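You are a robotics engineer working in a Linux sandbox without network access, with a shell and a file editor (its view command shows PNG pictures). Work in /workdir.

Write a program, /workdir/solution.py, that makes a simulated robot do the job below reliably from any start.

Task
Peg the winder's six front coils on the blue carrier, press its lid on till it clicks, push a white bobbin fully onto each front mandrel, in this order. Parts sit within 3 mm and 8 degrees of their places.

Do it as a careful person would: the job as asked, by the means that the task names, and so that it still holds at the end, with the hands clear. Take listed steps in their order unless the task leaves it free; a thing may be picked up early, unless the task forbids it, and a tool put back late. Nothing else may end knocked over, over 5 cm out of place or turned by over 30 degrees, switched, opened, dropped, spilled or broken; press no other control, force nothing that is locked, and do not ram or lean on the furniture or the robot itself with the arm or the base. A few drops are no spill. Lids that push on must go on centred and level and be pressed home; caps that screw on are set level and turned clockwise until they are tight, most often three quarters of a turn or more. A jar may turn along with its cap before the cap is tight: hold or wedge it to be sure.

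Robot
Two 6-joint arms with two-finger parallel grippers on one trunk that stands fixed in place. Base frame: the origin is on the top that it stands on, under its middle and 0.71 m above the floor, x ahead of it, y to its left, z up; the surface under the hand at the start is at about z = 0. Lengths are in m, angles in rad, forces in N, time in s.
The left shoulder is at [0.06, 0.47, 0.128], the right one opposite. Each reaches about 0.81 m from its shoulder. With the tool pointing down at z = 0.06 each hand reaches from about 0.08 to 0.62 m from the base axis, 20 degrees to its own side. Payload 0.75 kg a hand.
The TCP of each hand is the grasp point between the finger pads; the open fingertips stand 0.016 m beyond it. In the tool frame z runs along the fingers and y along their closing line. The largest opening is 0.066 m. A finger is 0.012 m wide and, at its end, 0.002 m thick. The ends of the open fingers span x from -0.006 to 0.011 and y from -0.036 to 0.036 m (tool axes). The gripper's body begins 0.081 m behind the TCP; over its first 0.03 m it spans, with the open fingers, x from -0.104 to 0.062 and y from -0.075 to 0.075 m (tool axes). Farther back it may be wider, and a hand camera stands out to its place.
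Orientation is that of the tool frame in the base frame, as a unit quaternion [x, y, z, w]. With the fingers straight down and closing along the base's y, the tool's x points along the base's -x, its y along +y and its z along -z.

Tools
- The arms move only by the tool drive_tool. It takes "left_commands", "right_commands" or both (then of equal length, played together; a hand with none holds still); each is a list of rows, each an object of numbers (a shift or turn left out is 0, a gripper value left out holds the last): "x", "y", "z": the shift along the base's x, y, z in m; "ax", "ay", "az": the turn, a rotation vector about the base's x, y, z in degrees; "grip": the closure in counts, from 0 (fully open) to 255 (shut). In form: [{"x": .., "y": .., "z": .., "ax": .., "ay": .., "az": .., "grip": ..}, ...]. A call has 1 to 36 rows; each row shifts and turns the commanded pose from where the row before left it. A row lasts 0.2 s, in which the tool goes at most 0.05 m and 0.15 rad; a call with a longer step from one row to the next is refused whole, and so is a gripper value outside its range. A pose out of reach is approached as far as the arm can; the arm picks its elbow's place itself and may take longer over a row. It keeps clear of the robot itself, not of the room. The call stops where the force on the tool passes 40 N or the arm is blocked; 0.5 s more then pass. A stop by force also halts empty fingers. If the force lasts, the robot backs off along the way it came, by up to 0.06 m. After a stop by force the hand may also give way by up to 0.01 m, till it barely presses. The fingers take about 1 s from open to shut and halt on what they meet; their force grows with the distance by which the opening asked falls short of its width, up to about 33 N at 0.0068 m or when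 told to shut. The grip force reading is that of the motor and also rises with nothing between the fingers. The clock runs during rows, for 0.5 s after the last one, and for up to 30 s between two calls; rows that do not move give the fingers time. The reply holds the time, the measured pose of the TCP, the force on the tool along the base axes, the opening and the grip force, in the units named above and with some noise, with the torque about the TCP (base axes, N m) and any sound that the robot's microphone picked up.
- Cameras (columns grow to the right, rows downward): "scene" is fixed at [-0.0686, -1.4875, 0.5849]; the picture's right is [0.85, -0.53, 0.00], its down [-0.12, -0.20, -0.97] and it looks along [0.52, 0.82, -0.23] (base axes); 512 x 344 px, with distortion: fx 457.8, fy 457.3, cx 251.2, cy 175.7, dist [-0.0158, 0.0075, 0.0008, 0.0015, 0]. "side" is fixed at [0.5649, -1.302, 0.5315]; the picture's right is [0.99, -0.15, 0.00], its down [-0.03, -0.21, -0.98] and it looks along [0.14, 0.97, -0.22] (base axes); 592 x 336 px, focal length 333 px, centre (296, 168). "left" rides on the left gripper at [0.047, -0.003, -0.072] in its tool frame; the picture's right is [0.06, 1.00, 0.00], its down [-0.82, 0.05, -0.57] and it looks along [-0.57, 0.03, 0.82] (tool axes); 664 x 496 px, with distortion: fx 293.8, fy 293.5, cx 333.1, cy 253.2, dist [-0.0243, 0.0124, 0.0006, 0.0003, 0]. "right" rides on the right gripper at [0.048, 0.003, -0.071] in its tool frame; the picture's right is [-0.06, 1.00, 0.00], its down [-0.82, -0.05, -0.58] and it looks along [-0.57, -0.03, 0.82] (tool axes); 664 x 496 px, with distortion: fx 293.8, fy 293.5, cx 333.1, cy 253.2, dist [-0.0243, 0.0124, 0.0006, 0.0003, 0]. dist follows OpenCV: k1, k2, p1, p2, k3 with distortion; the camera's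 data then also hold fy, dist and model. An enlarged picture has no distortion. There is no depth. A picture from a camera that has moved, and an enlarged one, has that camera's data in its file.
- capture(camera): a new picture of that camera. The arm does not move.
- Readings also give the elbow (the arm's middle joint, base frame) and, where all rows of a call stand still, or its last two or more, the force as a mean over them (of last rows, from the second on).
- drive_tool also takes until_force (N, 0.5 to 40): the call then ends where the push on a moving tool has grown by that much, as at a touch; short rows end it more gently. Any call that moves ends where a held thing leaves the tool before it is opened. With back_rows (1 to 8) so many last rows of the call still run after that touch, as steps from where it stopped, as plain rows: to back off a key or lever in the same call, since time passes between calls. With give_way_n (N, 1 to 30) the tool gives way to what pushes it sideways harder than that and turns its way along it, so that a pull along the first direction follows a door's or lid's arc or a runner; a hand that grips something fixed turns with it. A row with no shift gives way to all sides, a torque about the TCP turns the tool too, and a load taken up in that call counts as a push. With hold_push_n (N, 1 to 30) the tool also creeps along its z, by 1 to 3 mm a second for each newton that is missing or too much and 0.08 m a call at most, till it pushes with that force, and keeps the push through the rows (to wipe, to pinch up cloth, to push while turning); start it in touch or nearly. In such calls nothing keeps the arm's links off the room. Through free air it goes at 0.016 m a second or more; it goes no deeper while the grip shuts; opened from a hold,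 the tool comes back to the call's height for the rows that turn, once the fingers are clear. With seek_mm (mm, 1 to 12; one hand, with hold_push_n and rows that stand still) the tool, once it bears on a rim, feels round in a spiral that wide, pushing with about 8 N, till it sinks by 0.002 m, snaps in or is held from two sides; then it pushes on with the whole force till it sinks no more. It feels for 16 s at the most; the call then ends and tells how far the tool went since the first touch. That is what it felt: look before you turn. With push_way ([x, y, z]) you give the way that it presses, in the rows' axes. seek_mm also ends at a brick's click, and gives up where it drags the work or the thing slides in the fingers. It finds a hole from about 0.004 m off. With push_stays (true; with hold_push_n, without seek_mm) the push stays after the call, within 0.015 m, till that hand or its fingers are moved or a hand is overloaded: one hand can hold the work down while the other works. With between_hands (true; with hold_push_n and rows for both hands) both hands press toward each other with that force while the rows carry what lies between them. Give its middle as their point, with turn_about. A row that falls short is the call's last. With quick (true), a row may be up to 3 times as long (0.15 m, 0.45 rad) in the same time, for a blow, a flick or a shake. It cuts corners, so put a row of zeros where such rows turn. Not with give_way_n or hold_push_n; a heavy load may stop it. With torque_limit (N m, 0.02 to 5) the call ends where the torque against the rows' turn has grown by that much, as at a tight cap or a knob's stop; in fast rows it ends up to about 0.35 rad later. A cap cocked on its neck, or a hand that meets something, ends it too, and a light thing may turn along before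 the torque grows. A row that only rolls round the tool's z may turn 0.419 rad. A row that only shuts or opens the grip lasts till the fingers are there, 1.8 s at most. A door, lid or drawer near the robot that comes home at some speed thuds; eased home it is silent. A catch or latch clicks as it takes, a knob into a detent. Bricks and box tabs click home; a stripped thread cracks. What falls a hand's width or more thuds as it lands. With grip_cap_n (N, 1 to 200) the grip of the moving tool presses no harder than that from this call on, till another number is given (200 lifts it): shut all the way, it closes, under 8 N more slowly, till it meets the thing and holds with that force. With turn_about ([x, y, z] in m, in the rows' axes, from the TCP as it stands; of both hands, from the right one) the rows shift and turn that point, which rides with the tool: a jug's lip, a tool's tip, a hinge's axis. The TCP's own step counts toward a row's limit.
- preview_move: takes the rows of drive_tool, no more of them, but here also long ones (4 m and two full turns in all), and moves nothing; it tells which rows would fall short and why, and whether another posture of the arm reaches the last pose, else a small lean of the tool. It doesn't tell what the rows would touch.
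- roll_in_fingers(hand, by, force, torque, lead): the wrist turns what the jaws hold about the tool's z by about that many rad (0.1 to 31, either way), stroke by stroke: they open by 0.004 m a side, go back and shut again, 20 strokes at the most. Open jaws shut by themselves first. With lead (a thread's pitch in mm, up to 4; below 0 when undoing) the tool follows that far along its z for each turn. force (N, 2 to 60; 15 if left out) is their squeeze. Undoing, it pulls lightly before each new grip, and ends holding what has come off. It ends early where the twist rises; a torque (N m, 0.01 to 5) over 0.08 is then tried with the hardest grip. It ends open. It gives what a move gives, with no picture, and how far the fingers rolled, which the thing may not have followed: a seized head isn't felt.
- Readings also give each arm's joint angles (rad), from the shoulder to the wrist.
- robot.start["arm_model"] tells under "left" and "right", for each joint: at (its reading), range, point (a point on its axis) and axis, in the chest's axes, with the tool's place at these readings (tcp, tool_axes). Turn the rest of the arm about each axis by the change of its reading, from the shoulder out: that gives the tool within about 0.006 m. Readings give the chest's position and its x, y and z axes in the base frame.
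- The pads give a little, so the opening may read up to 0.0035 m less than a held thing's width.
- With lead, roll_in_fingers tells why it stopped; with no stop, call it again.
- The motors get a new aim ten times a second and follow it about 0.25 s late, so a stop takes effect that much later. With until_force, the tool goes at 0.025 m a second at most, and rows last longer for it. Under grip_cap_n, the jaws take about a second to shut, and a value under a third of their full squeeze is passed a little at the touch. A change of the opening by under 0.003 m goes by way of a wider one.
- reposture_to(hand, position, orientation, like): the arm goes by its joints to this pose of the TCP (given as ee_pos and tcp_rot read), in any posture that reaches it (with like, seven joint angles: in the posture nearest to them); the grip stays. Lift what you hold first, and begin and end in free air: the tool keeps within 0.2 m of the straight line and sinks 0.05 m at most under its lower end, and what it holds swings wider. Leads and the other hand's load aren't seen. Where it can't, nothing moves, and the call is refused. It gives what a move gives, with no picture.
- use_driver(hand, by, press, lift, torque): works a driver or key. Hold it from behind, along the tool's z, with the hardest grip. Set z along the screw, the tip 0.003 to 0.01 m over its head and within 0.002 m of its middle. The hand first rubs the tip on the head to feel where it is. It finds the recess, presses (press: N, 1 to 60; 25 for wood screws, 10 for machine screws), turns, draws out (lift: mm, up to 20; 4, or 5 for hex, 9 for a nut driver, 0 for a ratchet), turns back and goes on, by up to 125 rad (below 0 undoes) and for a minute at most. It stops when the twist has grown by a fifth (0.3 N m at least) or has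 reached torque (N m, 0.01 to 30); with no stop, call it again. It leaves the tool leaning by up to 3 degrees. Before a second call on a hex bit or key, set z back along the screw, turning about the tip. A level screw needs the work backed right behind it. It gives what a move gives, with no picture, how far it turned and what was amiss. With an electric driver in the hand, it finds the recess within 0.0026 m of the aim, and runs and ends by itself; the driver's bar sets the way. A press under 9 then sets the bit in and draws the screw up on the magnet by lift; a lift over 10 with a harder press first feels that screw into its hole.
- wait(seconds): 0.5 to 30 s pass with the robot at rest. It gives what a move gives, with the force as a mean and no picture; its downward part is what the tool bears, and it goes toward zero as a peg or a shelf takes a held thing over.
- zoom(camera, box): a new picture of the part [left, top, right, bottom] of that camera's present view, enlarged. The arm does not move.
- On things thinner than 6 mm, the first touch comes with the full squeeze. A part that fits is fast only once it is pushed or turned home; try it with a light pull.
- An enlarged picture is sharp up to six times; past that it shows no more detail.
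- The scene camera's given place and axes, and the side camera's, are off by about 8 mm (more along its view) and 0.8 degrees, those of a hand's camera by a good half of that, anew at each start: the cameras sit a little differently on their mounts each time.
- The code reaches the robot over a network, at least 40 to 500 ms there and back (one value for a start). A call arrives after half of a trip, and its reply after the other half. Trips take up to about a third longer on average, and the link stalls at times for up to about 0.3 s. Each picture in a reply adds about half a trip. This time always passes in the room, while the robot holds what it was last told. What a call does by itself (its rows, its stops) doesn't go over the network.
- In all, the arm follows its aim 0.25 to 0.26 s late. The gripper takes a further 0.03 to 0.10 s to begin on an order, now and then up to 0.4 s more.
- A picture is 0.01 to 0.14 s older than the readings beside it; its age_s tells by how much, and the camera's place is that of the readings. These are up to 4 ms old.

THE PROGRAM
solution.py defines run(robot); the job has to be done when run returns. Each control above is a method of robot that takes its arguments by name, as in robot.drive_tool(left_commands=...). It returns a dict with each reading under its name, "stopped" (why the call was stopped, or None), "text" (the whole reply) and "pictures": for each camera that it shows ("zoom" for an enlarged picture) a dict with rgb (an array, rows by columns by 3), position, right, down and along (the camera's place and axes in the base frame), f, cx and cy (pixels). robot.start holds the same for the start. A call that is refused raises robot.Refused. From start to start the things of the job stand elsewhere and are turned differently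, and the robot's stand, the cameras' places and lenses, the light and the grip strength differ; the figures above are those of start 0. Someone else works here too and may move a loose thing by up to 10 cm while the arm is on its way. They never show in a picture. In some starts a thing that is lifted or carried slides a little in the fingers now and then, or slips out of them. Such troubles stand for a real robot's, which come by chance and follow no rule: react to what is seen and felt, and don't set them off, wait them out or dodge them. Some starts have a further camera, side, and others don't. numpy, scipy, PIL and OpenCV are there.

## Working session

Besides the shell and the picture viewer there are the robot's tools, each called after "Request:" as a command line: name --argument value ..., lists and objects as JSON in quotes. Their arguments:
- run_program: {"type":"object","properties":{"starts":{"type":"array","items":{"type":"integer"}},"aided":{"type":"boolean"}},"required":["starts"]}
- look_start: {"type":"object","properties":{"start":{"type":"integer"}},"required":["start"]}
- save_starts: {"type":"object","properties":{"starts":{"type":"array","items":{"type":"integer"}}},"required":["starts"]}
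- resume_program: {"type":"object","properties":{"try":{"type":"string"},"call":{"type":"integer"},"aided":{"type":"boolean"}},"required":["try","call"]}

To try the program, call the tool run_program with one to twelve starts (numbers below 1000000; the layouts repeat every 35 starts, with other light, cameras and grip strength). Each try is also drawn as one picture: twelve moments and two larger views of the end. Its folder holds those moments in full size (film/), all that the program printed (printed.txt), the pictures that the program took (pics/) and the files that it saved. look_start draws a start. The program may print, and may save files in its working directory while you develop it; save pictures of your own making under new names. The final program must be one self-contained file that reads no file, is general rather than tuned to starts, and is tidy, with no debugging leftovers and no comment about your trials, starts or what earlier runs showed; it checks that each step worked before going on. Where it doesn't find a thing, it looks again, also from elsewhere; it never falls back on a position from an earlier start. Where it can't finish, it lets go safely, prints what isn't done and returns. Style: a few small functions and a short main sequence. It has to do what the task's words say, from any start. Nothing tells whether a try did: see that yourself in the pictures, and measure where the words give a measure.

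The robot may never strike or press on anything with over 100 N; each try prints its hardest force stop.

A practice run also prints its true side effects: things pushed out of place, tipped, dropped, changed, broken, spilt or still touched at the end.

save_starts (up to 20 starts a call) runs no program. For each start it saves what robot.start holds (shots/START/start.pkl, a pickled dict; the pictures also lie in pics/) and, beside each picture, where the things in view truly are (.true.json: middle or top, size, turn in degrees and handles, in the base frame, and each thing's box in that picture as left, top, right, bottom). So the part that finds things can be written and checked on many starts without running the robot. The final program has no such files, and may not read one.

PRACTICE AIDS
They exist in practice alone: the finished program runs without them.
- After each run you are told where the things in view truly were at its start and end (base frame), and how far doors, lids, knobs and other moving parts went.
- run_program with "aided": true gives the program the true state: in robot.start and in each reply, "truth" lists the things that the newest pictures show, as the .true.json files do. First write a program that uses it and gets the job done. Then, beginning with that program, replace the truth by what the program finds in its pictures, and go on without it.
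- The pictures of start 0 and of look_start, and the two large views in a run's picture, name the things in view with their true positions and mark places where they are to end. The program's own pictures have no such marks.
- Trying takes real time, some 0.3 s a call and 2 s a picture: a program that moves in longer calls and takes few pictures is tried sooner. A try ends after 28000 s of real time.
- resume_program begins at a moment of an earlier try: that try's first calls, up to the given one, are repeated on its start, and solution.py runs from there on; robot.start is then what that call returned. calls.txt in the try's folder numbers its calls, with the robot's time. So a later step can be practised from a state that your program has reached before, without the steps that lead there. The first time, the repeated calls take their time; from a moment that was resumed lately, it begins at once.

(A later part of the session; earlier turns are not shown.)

View /tmp/mR.png

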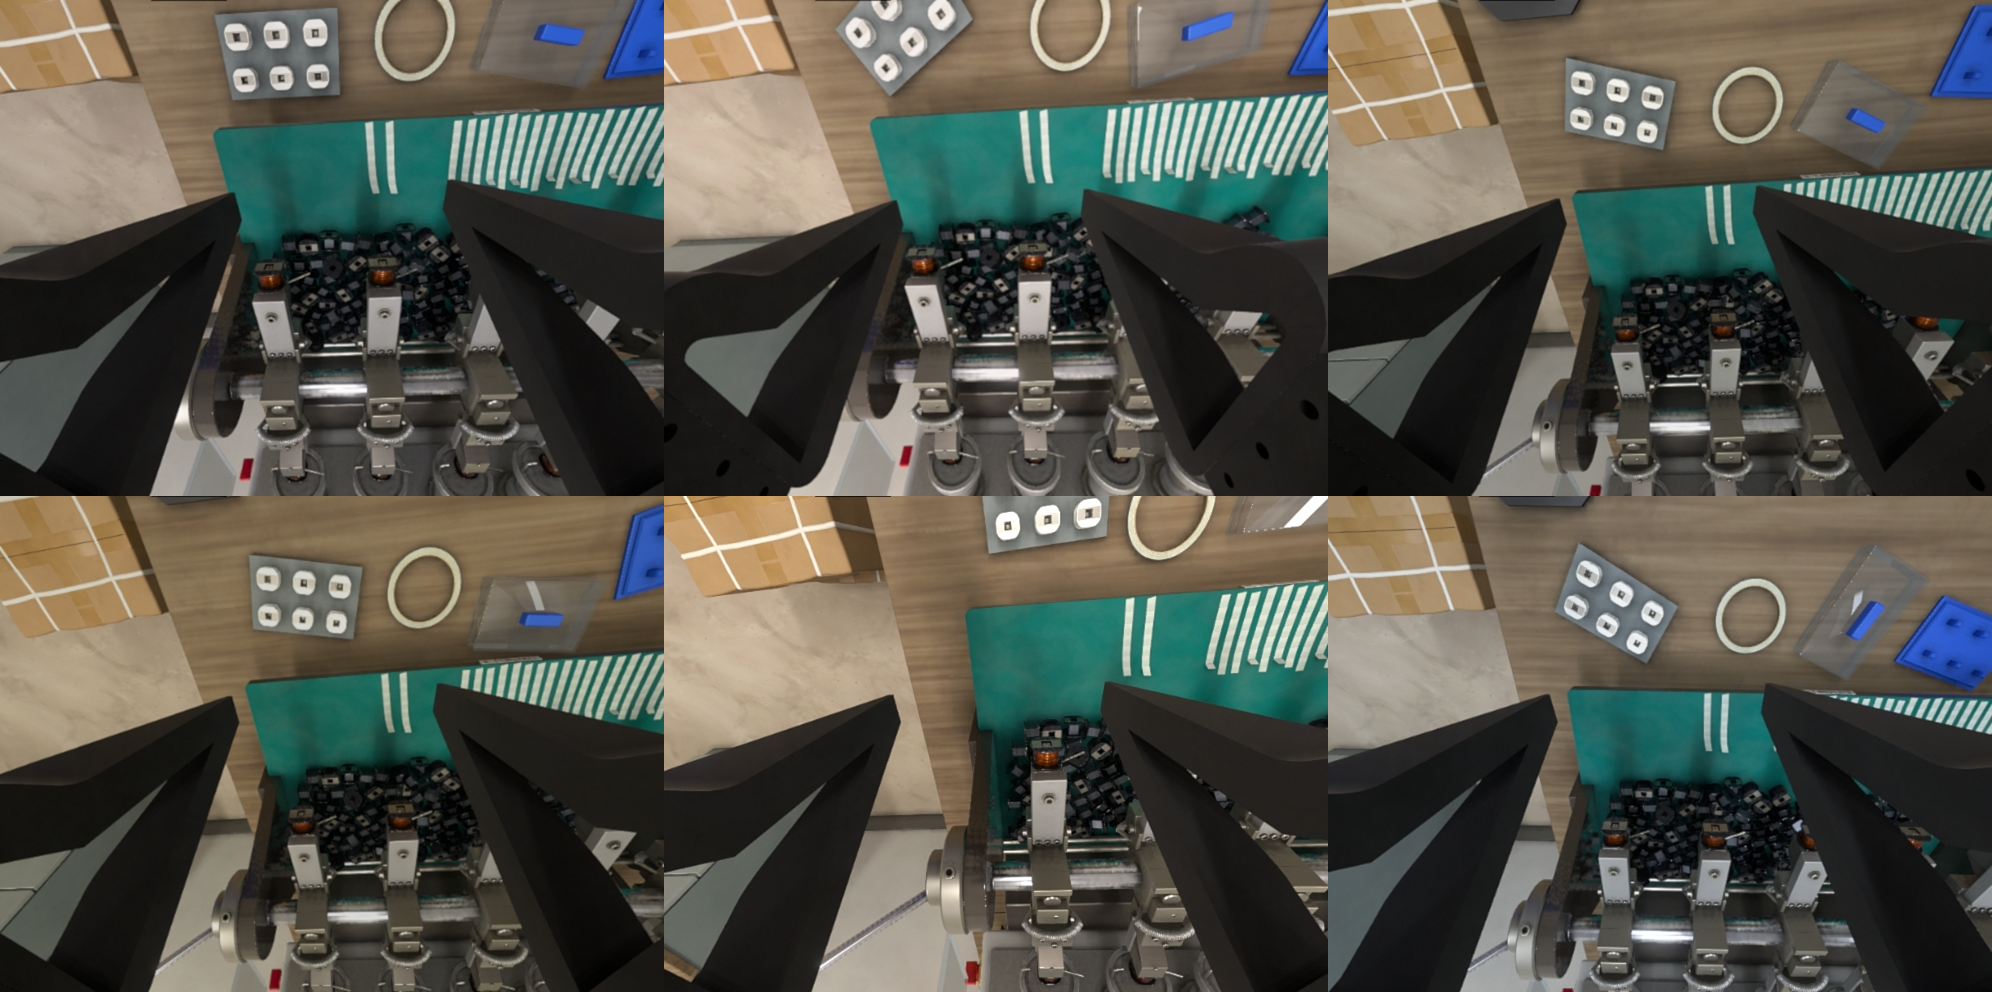

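Request:
save_starts --starts '[20,21,22,23,24,25,26,27,28,29,30,31,32,33,34]'

```text
shots/20: start.pkl, pics/000_scene.true.json, pics/000_right.true.json, pics/000_left.true.json, pics/000_side.true.json
shots/21: start.pkl, pics/000_scene.true.json, pics/000_right.true.json, pics/000_left.true.json, pics/000_side.true.json
shots/22: start.pkl, pics/000_scene.true.json, pics/000_right.true.json, pics/000_left.true.json, pics/000_side.true.json
shots/23: start.pkl, pics/000_scene.true.json, pics/000_right.true.json, pics/000_left.true.json, pics/000_side.true.json
shots/24: start.pkl, pics/000_scene.true.json, pics/000_right.true.json, pics/000_left.true.json, pics/000_side.true.json
shots/25: start.pkl, pics/000_scene.true.json, pics/000_right.true.json, pics/000_left.true.json, pics/000_side.true.json
shots/26: start.pkl, pics/000_scene.true.json, pics/000_right.true.json, pics/000_left.true.json, pics/000_side.true.json
shots/27: start.pkl, pics/000_scene.true.json, pics/000_right.true.json, pics/000_left.true.json, pics/000_side.true.json
shots/28: start.pkl, pics/000_scene.true.json, pics/000_right.true.json, pics/000_left.true.json, pics/000_side.true.json
shots/29: start.pkl, pics/000_scene.true.json, pics/000_right.true.json, pics/000_left.true.json, pics/000_side.true.json
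shots/30: start.pkl, pics/000_scene.true.json, pics/000_right.true.json, pics/000_left.true.json, pics/000_side.true.json
shots/31: start.pkl, pics/000_scene.true.json, pics/000_right.true.json, pics/000_left.true.json, pics/000_side.true.json
shots/32: start.pkl, pics/000_scene.true.json, pics/000_right.true.json, pics/000_left.true.json, pics/000_side.true.json
shots/33: start.pkl, pics/000_scene.true.json, pics/000_right.true.json, pics/000_left.true.json, pics/000_side.true.json
shots/34: start.pkl, pics/000_scene.true.json, pics/000_right.true.json, pics/000_left.true.json, pics/000_side.true.json
```

```bash
cd /workdir; cat > solution.py <<'EOF'
import numpy as np, time, pickle
from scipy.spatial.transform import Rotation as Rot
from PIL import Image

def pose(r,h): return np.array(r[h+'_ee_pos']), Rot.from_quat(r[h+'_tcp_rot'])
def tool(tilt, yaw=0):
    return Rot.from_euler('z',yaw,degrees=True)*Rot.from_euler('y',180-tilt,degrees=True)
def go(robot,r,h,p,R):
    p0,R0=pose(r,h)
    d=np.array(p)-p0; w=(R*R0.inv()).as_rotvec()
    n=int(max(np.linalg.norm(d)/0.03,np.linalg.norm(w)/0.12))+1
    row=dict(zip(['x','y','z','ax','ay','az'],list(map(float,d/n))+list(map(float,np.degrees(w)/n))))
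    t=time.time()
    r=robot.drive_tool(**{h+'_commands':[row]*n})
    print(time.time()-t, list(r['pictures']))
    print(r['text'])
    return r
def run(robot):
    r=robot.start
    print([k for k in dir(robot) if not k.startswith('_')])
    r=go(robot,r,'right',[0.31,-0.326,0.30],tool(45))
    z=robot.zoom(camera='right',box=[232,180,432,330]); print(z['text'], {k:v for k,v in z['pictures']['zoom'].items() if k!='rgb'}, z['pictures']['zoom']['rgb'].shape)
    r=go(robot,r,'right',[0.35,-0.326,0.245],tool(70))
    z=robot.zoom(camera='right',box=[232,180,432,330])
    r=go(robot,r,'right',[0.26,-0.40,0.25],tool(30))
    r=go(robot,r,'right',[0.25,-0.40,0.07],tool(0))
    z=robot.zoom(camera='right',box=[232,180,432,330])
    r=go(robot,r,'right',[0.23,-0.12,0.12],tool(0))
    r=go(robot,r,'right',[0.23,-0.30,0.25],tool(0))
    r=go(robot,r,'left',[0.235,0.2,0.35],tool(0))
    r=go(robot,r,'left',[0.235,0.05,0.25],tool(0))
    r=go(robot,r,'left',[0.235,0.05,0.08],tool(0))
    z=robot.zoom(camera='left',box=[232,180,432,330])
    for b in ([120,150,220,230],[60,210,180,320]):
        z=robot.zoom(camera='scene',box=b)
    for b in ([160,160,280,250],[100,200,200,310]):
        z=robot.zoom(camera='side',box=b)
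EOF
```

```text
(no output)
```

Request:
run_program --starts '[0]' --aided true

```text
start 0: the program ran to its end; ended at 23 s after 17 calls; force stops 0; side effects: none; picture: runs/004_start0/film.png
truly, at the start (base frame, m): blue coil carrier middle [0.235, 0.048, 0.013], turned -88.0 degrees; wound coil middle [0.398, 0.074, 0.227], turned -90.0 degrees; wound coil middle [0.398, -0.026, 0.227], turned -90.0 degrees; wound coil middle [0.398, -0.126, 0.227], turned -90.0 degrees; wound coil middle [0.398, -0.226, 0.227], turned -90.0 degrees; wound coil middle [0.398, -0.326, 0.227], turned -90.0 degrees; wound coil middle [0.398, -0.426, 0.227], turned -90.0 degrees; clear carrier lid middle [0.233, -0.118, 0.024], turned -101.0 degrees; wound coil middle [0.635, 0.074, 0.297], turned -90.0 degrees; wound coil middle [0.635, -0.026, 0.297], turned -90.0 degrees; wound coil middle [0.635, -0.126, 0.297], turned -90.0 degrees; wound coil middle [0.635, -0.226, 0.297], turned -90.0 degrees; wound coil middle [0.635, -0.326, 0.297], turned -90.0 degrees; wound coil middle [0.635, -0.426, 0.297], turned -90.0 degrees; white bobbin middle [0.26, -0.381, 0.019], turned -91.0 degrees; white bobbin middle [0.259, -0.425, 0.019], turned -91.0 degrees
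truly, at the end (base frame, m): blue coil carrier middle [0.235, 0.048, 0.013], turned -88.0 degrees; wound coil middle [0.398, 0.074, 0.227], turned -90.0 degrees; wound coil middle [0.398, -0.026, 0.227], turned -90.0 degrees; wound coil middle [0.398, -0.126, 0.227], turned -90.0 degrees; wound coil middle [0.398, -0.226, 0.227], turned -90.0 degrees; wound coil middle [0.398, -0.326, 0.227], turned -90.0 degrees; wound coil middle [0.398, -0.426, 0.227], turned -90.0 degrees; clear carrier lid middle [0.233, -0.118, 0.024], turned -101.0 degrees; wound coil middle [0.635, 0.074, 0.297], turned -90.0 degrees; wound coil middle [0.635, -0.026, 0.297], turned -90.0 degrees; wound coil middle [0.635, -0.126, 0.297], turned -90.0 degrees; wound coil middle [0.635, -0.226, 0.297], turned -90.0 degrees; wound coil middle [0.635, -0.326, 0.297], turned -90.0 degrees; wound coil middle [0.635, -0.426, 0.297], turned -90.0 degrees; white bobbin middle [0.26, -0.381, 0.019], turned -91.0 degrees; white bobbin middle [0.259, -0.425, 0.019], turned -91.0 degrees
n: [0.0, 0.0001, 0.128]
chest axes: [[1.0, 0.0, 0.0], [0.0, 1.0, 0.0], [0.0, 0.0, 1.0]]
1.3055951595306396 []
time_s: 16.8
left_ee_pos: [0.2322, 0.2015, 0.3486]
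left_tcp_rot: [0.002, 1.0, 0.005, 0.0]
left_wrist_force: [-1.9, 3.4, -2.7]
left_wrist_torque: [-0.03, 0.02, -0.08]
left_width: 0.0659
left_grip_force: 0.1
left_joint angles: [1.004, -0.047, 0.0, 1.215, -0.005, 1.984, 0.998]
left_elbow: [0.0836, 0.431, 0.4308]
right_ee_pos: [0.2299, -0.2944, 0.2497]
right_tcp_rot: [0.003, 1.0, 0.0, -0.004]
right_wrist_force: [0.0, 0.6, -0.7]
right_wrist_torque: [0.02, 0.03, -0.05]
right_width: 0.0661
right_grip_force: 0.0
right_joint angles: [0.798, -0.374, 0.0, 1.874, 0.007, 1.646, 0.801]
right_elbow: [0.0201, -0.5063, 0.4258]
left joints allow a turn about the tool's z of: [4.014, -1.92]
chest position: [0.0, 0.0001, 0.128]
chest axes: [[1.0, 0.0, 0.0], [0.0, 1.0, 0.0], [0.0, 0.0, 1.0]]
1.4075467586517334 []
time_s: 19.1
left_ee_pos: [0.2372, 0.0513, 0.2469]
left_tcp_rot: [0.0, 1.0, 0.007, 0.003]
left_wrist_force: [-1.6, 3.9, -1.7]
left_wrist_torque: [0.01, 0.05, -0.06]
left_width: 0.0659
left_grip_force: 0.1
left_joint angles: [1.176, 0.365, 0.0, 1.007, -0.01, 1.78, 1.173]
left_elbow: [0.1238, 0.3187, 0.3841]
right_ee_pos: [0.23, -0.2944, 0.2501]
right_tcp_rot: [0.003, 1.0, 0.0, -0.004]
right_wrist_force: [-0.6, 1.0, -0.5]
right_wrist_torque: [0.0, 0.02, -0.03]
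right_width: 0.0661
right_grip_force: 0.1
right_joint angles: [0.796, -0.374, 0.0, 1.874, 0.007, 1.646, 0.801]
right_elbow: [0.0225, -0.5054, 0.4292]
left joints allow a turn about the tool's z of: [4.189, -1.745]
chest position: [0.0, 0.0001, 0.128]
chest axes: [[1.0, 0.0, 0.0], [0.0, 1.0, 0.0], [0.0, 0.0, 1.0]]
1.210684061050415 []
time_s: 21.1
left_ee_pos: [0.2362, 0.0486, 0.0848]
left_tcp_rot: [-0.001, 1.0, -0.008, 0.003]
left_wrist_force: [-0.6, -0.6, 1.9]
left_wrist_torque: [0.03, -0.01, -0.03]
left_width: 0.0659
left_grip_force: 0.0
left_joint angles: [1.175, 0.393, 0.0, 1.51, 0.002, 1.222, 1.175]
left_elbow: [0.1262, 0.3095, 0.3842]
right_ee_pos: [0.23, -0.2945, 0.2506]
right_tcp_rot: [0.003, 1.0, 0.001, -0.004]
right_wrist_force: [-0.2, 0.1, -1.6]
right_wrist_torque: [0.01, -0.01, -0.08]
right_width: 0.0661
right_grip_force: 0.0
right_joint angles: [0.796, -0.374, 0.0, 1.873, 0.007, 1.646, 0.801]
right_elbow: [0.0225, -0.5054, 0.4292]
left joints allow a turn about the tool's z of: [4.189, -1.745]
chest position: [0.0, 0.0001, 0.128]
chest axes: [[1.0, 0.0, 0.0], [0.0, 1.0, 0.0], [0.0, 0.0, 1.0]]
```

```bash
cd /workdir; ls -R runs/004_start0 | tr '\n' ' '; cat runs/004_start0/calls.txt | cut -c1-200; grep -v -E "^(left_|chest|right_(elbow|grip|width|wrist))" runs/004_start0/printed.txt | head -60 | cut -c1-600
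```

```text
runs/004_start0: calls.txt film film.png pics printed.txt solution.py  runs/004_start0/film: 00_0s.png 01_0s.png 02_7s.png 03_7s.png 04_12s.png 05_12s.png 06_17s.png 07_17s.png 08_22s.png 09_22s.png 10_23s.png 11_23s.png  runs/004_start0/pics: 000_left.json 000_left.png 000_right.json 000_right.png 000_scene.json 000_scene.png 000_side.json 000_side.png 002_zoom.json 002_zoom.png 004_zoom.json 004_zoom.png 008_zoom.json 008_zoom.png 016_zoom.json 016_zoom.png 017_zoom.json 017_zoom.png 018_zoom.json 018_zoom.png 020_zoom.json 020_zoom.png 021_zoom.json 021_zoom.png 1 2.1 s drive_tool
2 2.4 s zoom
3 4.1 s drive_tool
4 4.4 s zoom
5 6.5 s drive_tool
6 8.5 s drive_tool
7 8.8 s zoom
8 11.7 s drive_tool
9 14.0 s drive_tool
10 16.8 s drive_tool
11 19.1 s drive_tool
12 21.1 s drive_tool
13 21.3 s zoom
14 21.7 s zoom
15 22.1 s zoom
16 22.5 s zoom
17 22.9 s zoom
['Refused', 'start']
0.9921636581420898 []
time_s: 2.1
right_ee_pos: [0.3088, -0.3257, 0.299]
right_tcp_rot: [0.0, 0.926, 0.0, 0.379]
right_joint angles: [0.923, -0.592, 0.0, 2.058, -0.639, 1.218, 1.007]
right joints allow a turn about the tool's z of: [1.92, -4.014]
3.30 times; it has an f, cx and cy of its own {'position': array([ 0.2253, -0.3226,  0.3155]), 'right': array([0.0432, 0.9982, 0.0407]), 'down': array([ 0.1744, -0.0477,  0.9835]), 'along': array([ 0.9838, -0.0354, -0.1761]), 'f': 970.1, 'cx': 335.7, 'cy': 243.1, 'age_s': 0.024} (498, 664, 3)
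0.9111499786376953 []
time_s: 4.1
right_ee_pos: [0.3495, -0.3252, 0.2472]
right_tcp_rot: [-0.001, 0.817, 0.003, 0.576]
right_joint angles: [0.958, -0.552, 0.0, 2.464, -1.396, 0.894, 1.744]
right joints allow a turn about the tool's z of: [1.222, -4.712]
1.0299198627471924 []
time_s: 6.5
right_ee_pos: [0.261, -0.4008, 0.2434]
right_tcp_rot: [-0.002, 0.966, -0.006, 0.26]
right_joint angles: [0.616, -0.803, 0.0, 2.25, -0.316, 1.272, 0.639]
right joints allow a turn about the tool's z of: [2.443, -3.665]
1.0181033611297607 []
time_s: 8.5
right_ee_pos: [0.2487, -0.4016, 0.0808]
right_tcp_rot: [0.003, 1.0, 0.003, 0.008]
right_joint angles: [0.346, -0.408, 0.0, 2.489, 0.003, 1.044, 0.351]
right joints allow a turn about the tool's z of: [2.618, -3.316]
1.3885457515716553 []
time_s: 11.7
right_ee_pos: [0.2287, -0.1241, 0.1108]
right_tcp_rot: [-0.002, 1.0, -0.007, -0.006]
right_joint angles: [1.115, 0.162, 0.0, 1.763, 0.005, 1.236, 1.108]
right joints allow a turn about the tool's z of: [1.92, -4.189]
1.1801249980926514 []
time_s: 14.0
right_ee_pos: [0.2297, -0.2943, 0.2491]
right_tcp_rot: [0.003, 1.0, -0.001, -0.005]
right_joint angles: [0.798, -0.37, 0.0, 1.876, 0.007, 1.646, 0.803]
right joints allow a turn about the tool's z of: [2.269, -3.84]
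1.3055951595306396 []
time_s: 16.8
right_ee_pos: [0.2299, -0.2944, 0.2497]
right_tcp_rot: [0.003, 1.0, 0.0, -0.004]
right_joint angles: [0.798, -0.374, 0.0, 1.874, 0.007, 1.646, 0.801]
left joints allow a turn about the tool's z of: [4.014, -1.92]
1.4075467586517334 []
time_s: 19.1
right_ee_pos: [0.23, -0.2944, 0.2501]
right_tcp_rot: [0.003, 1.0, 0.0, -0.004]
right_joint angles: [0.796, -0.374, 0.0, 1.874, 0.007, 1.646, 0.801]
left joints allow a turn about the tool's z of: [4.189, -1.745]
1.210684061050415 []
time_s: 21.1
right_ee_pos: [0.23, -0.2945, 0.2506]
right_tcp_rot: [0.003, 1.0, 0.001, -0.004]
right_joint angles: [0.796, -0.374, 0.0, 1.873, 0.007, 1.646, 0.801]
left joints allow a turn about the tool's z of: [4.189, -1.745]
```

View /workdir/runs/004_start0/film.png

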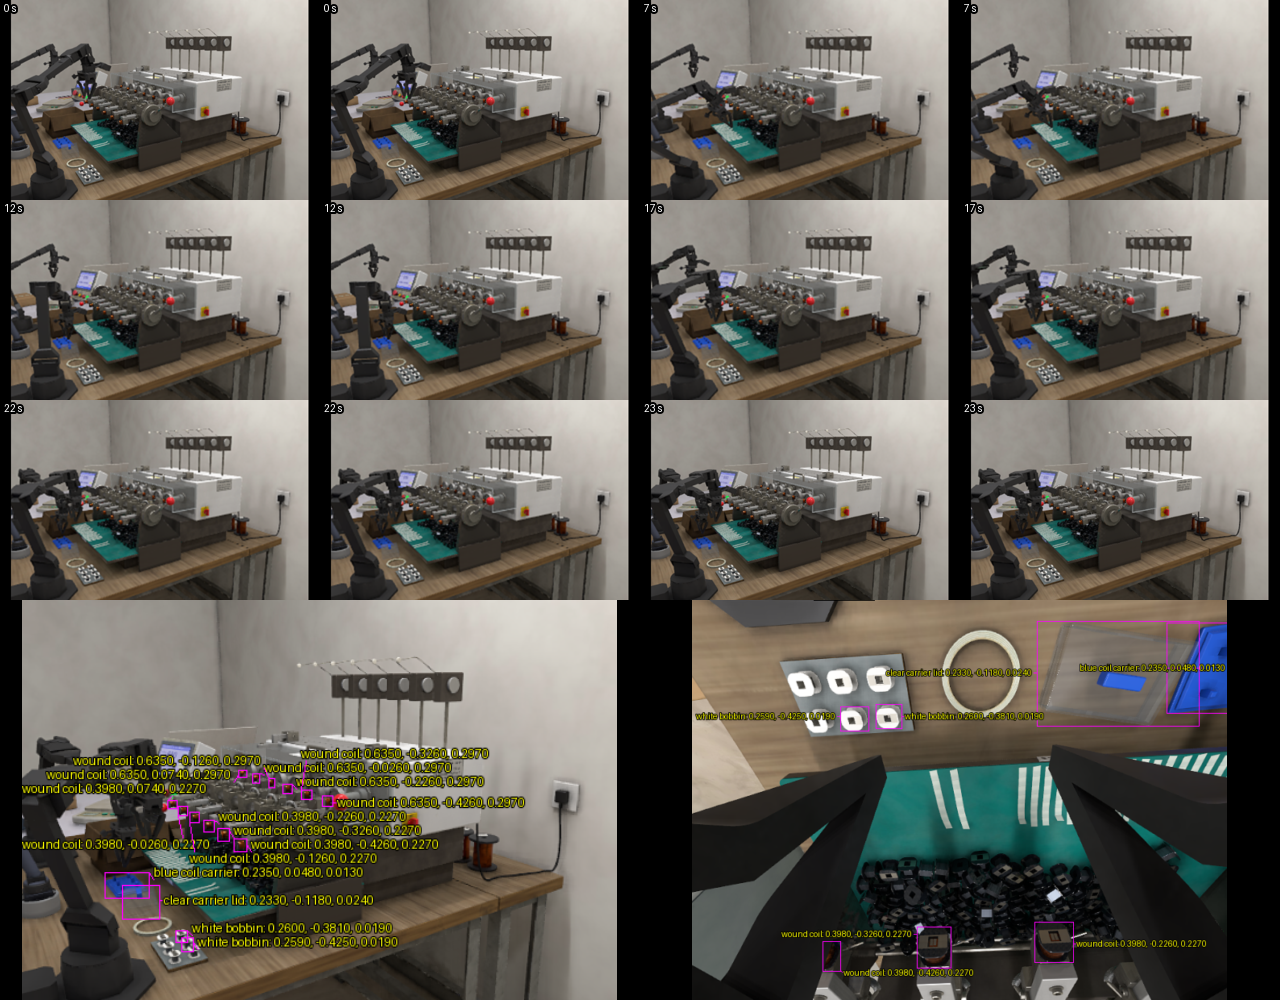

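```bash
cd /workdir; mkdir -p tools; cat > tools/mont.py <<'EOF'
import sys
from PIL import Image, ImageDraw
def mont(files,out,cols=3,scale=1.0,rot=False):
    ims=[Image.open(f).convert('RGB') for f in files]
    if rot: ims=[im.rotate(180) for im in ims]
    w=int(max(i.width for i in ims)*scale); h=int(max(i.height for i in ims)*scale)
    W=Image.new('RGB',(w*min(cols,len(ims)),h*((len(ims)+cols-1)//cols)))
    for i,im in enumerate(ims):
        im=im.resize((int(im.width*scale),int(im.height*scale)),Image.LANCZOS)
        ImageDraw.Draw(im).text((3,3),files[i].split('/')[-1],fill=(255,255,0))
        W.paste(im,((i%cols)*w,(i//cols)*h))
    W.save(out)
if __name__=='__main__':
    mont(sys.argv[4:],sys.argv[1],int(sys.argv[2]),float(sys.argv[3]))
EOF
python3 tools/mont.py /tmp/m.png 3 0.9 runs/004_start0/pics/0{02,04,08,16,17,20}_zoom.png
```

```text
(no output)
```

View /tmp/m.png

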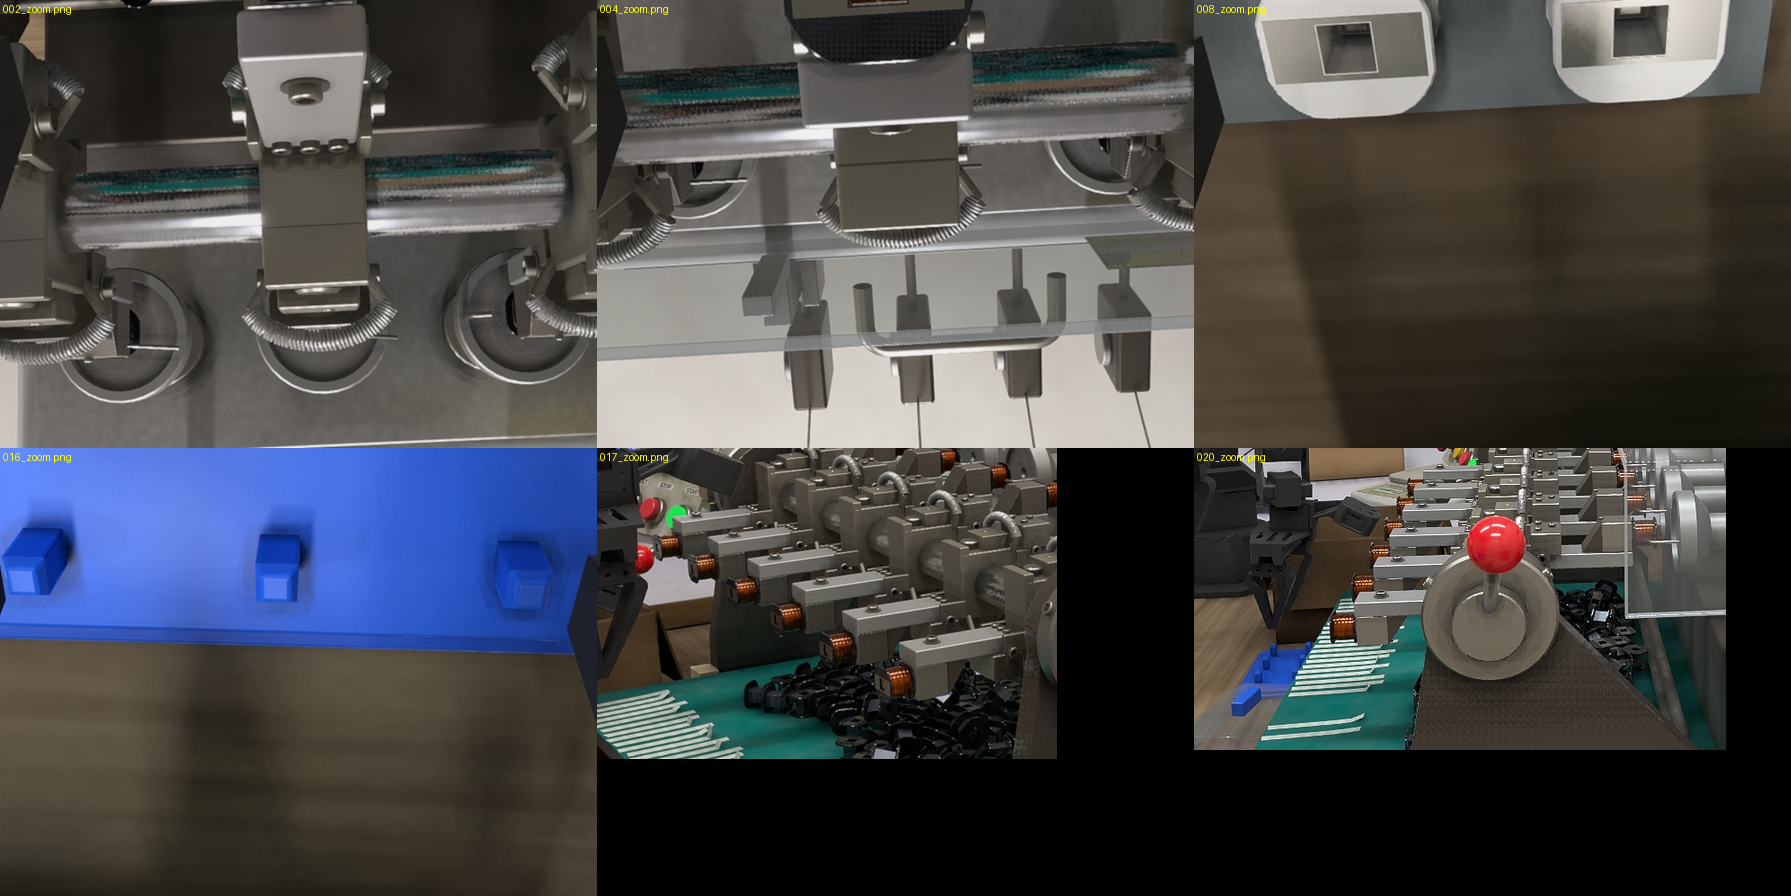

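```bash
cd /workdir; cat > solution.py <<'EOF'
import numpy as np, time, pickle, os, sys
from scipy.spatial.transform import Rotation as Rot

def pose(r,h): return np.array(r[h+'_ee_pos']), Rot.from_quat(r[h+'_tcp_rot'])
def tool(tilt, yaw=0):
    return Rot.from_euler('z',yaw,degrees=True)*Rot.from_euler('y',180-tilt,degrees=True)
def go(robot,r,h,p,R,grip=None):
    p0,R0=pose(r,h)
    d=np.array(p)-p0; w=(R*R0.inv()).as_rotvec()
    n=int(max(np.linalg.norm(d)/0.03,np.linalg.norm(w)/0.12))+1
    row=dict(zip(['x','y','z','ax','ay','az'],list(map(float,d/n))+list(map(float,np.degrees(w)/n))))
    if grip is not None: row['grip']=grip
    t=time.time()
    r=robot.drive_tool(**{h+'_commands':[row]*n})
    print('move',round(time.time()-t,2), r[h+'_ee_pos'], r['stopped'])
    return r
def snap(robot,h,box=None):
    t=time.time()
    z=robot.capture(camera=h) if box is None else robot.zoom(camera=h,box=box)
    print('pic',round(time.time()-t,2), list(z.keys()) if box is None else '')
def run(robot):
    r=robot.start
    print(os.getcwd(), os.path.exists('/workdir/tools/mont.py'), os.cpu_count())
    r=go(robot,r,'right',[0.33,-0.326,0.26],tool(55)); snap(robot,'right')
    r=go(robot,r,'right',[0.36,-0.326,0.235],tool(55)); snap(robot,'right'); snap(robot,'right',[252,170,412,290])
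    r=go(robot,r,'right',[0.36,-0.326,0.227],tool(85)); snap(robot,'right'); snap(robot,'right',[252,120,412,240])
    r=go(robot,r,'right',[0.34,-0.29,0.24],tool(55,-35)); snap(robot,'right'); snap(robot,'right',[232,160,432,310])
    r=go(robot,r,'right',[0.26,-0.40,0.25],tool(30))
    r=go(robot,r,'right',[0.23,-0.38,0.10],tool(-10)); snap(robot,'right')
    r=go(robot,r,'right',[0.24,-0.38,0.06],tool(0)); snap(robot,'right'); snap(robot,'right',[252,120,412,240])
    r=go(robot,r,'right',[0.21,-0.12,0.12],tool(0)); snap(robot,'right')
    r=go(robot,r,'right',[0.18,-0.12,0.085],tool(10)); snap(robot,'right')
    r=go(robot,r,'right',[0.23,-0.30,0.25],tool(0))
    r=go(robot,r,'left',[0.235,0.2,0.35],tool(0))
    r=go(robot,r,'left',[0.235,0.05,0.25],tool(0)); snap(robot,'left')
    r=go(robot,r,'left',[0.20,0.05,0.08],tool(0)); snap(robot,'left')
    r=go(robot,r,'left',[0.17,0.05,0.06],tool(15)); snap(robot,'left');  snap(robot,'left',[200,130,470,330])
    snap(robot,'scene',[70,170,170,260])
EOF
```

```text
(no output)
```

Request:
run_program --starts '[0]'

```text
start 0: the program ran to its end; ended at 35 s after 31 calls; force stops 0; side effects: none; picture: runs/005_start0/film.png
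truly, at the start (base frame, m): blue coil carrier middle [0.235, 0.048, 0.013], turned -88.0 degrees; wound coil middle [0.398, 0.074, 0.227], turned -90.0 degrees; wound coil middle [0.398, -0.026, 0.227], turned -90.0 degrees; wound coil middle [0.398, -0.126, 0.227], turned -90.0 degrees; wound coil middle [0.398, -0.226, 0.227], turned -90.0 degrees; wound coil middle [0.398, -0.326, 0.227], turned -90.0 degrees; wound coil middle [0.398, -0.426, 0.227], turned -90.0 degrees; clear carrier lid middle [0.233, -0.118, 0.024], turned -101.0 degrees; wound coil middle [0.635, 0.074, 0.297], turned -90.0 degrees; wound coil middle [0.635, -0.026, 0.297], turned -90.0 degrees; wound coil middle [0.635, -0.126, 0.297], turned -90.0 degrees; wound coil middle [0.635, -0.226, 0.297], turned -90.0 degrees; wound coil middle [0.635, -0.326, 0.297], turned -90.0 degrees; wound coil middle [0.635, -0.426, 0.297], turned -90.0 degrees; white bobbin middle [0.26, -0.381, 0.019], turned -91.0 degrees; white bobbin middle [0.259, -0.425, 0.019], turned -91.0 degrees
truly, at the end (base frame, m): blue coil carrier middle [0.235, 0.048, 0.013], turned -88.0 degrees; wound coil middle [0.398, 0.074, 0.227], turned -90.0 degrees; wound coil middle [0.398, -0.026, 0.227], turned -90.0 degrees; wound coil middle [0.398, -0.126, 0.227], turned -90.0 degrees; wound coil middle [0.398, -0.226, 0.227], turned -90.0 degrees; wound coil middle [0.398, -0.326, 0.227], turned -90.0 degrees; wound coil middle [0.398, -0.426, 0.227], turned -90.0 degrees; clear carrier lid middle [0.233, -0.118, 0.024], turned -101.0 degrees; wound coil middle [0.635, 0.074, 0.297], turned -90.0 degrees; wound coil middle [0.635, -0.026, 0.297], turned -90.0 degrees; wound coil middle [0.635, -0.126, 0.297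], turned -90.0 degrees; wound coil middle [0.635, -0.226, 0.297], turned -90.0 degrees; wound coil middle [0.635, -0.326, 0.297], turned -90.0 degrees; wound coil middle [0.635, -0.426, 0.297], turned -90.0 degrees; white bobbin middle [0.26, -0.381, 0.019], turned -91.0 degrees; white bobbin middle [0.259, -0.425, 0.019], turned -91.0 degrees
/workdir/runs/005_start0 True 2
move 1.06 [0.329, -0.3274, 0.2585] None
pic 1.37 ['stopped', 'text', 'taken', 'pictures']
move 0.67 [0.3581, -0.3253, 0.2374] None
pic 1.22 ['stopped', 'text', 'taken', 'pictures']
pic 0.85 
move 1.04 [0.3631, -0.3274, 0.2263] None
pic 1.19 ['stopped', 'text', 'taken', 'pictures']
pic 0.89 
move 0.99 [0.3359, -0.2889, 0.2364] None
pic 0.94 ['stopped', 'text', 'taken', 'pictures']
pic 0.98 
move 1.32 [0.2627, -0.3982, 0.2536] None
move 1.0 [0.2296, -0.3835, 0.1043] None
pic 1.11 ['stopped', 'text', 'taken', 'pictures']
move 0.78 [0.2405, -0.3786, 0.0597] None
pic 1.0 ['stopped', 'text', 'taken', 'pictures']
pic 0.86 
move 1.1 [0.2073, -0.1251, 0.1111] None
pic 1.32 ['stopped', 'text', 'taken', 'pictures']
move 0.55 [0.1827, -0.1159, 0.0837] None
pic 0.91 ['stopped', 'text', 'taken', 'pictures']
move 1.22 [0.2295, -0.2996, 0.2491] None
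move 1.27 [0.2345, 0.2014, 0.3463] None
move 1.32 [0.2362, 0.0517, 0.2492] None
pic 1.17 ['stopped', 'text', 'taken', 'pictures']
move 0.88 [0.2032, 0.0504, 0.0849] None
pic 1.01 ['stopped', 'text', 'taken', 'pictures']
move 0.78 [0.165, 0.0488, 0.0556] None
pic 1.07 ['stopped', 'text', 'taken', 'pictures']
pic 0.83 
pic 0.8
```

```bash
cd /workdir; ls runs/005_start0/pics/*.png | tr '\n' ' '; F=($(ls runs/005_start0/pics/*.png | grep -v 000_)); python3 tools/mont.py /tmp/m.png 3 1 ${F[@]:1:6}; python3 tools/mont.py /tmp/m2.png 3 1 ${F[@]:7:9}
```

```text
runs/005_start0/pics/000_left.png runs/005_start0/pics/000_right.png runs/005_start0/pics/000_scene.png runs/005_start0/pics/000_side.png runs/005_start0/pics/002_right.png runs/005_start0/pics/004_right.png runs/005_start0/pics/005_zoom.png runs/005_start0/pics/008_right.png runs/005_start0/pics/009_zoom.png runs/005_start0/pics/011_right.png runs/005_start0/pics/012_zoom.png runs/005_start0/pics/016_right.png runs/005_start0/pics/018_right.png runs/005_start0/pics/019_zoom.png runs/005_start0/pics/022_right.png runs/005_start0/pics/024_right.png runs/005_start0/pics/029_left.png runs/005_start0/pics/031_left.png runs/005_start0/pics/034_left.png runs/005_start0/pics/035_zoom.png runs/005_start0/pics/036_zoom.png 
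```

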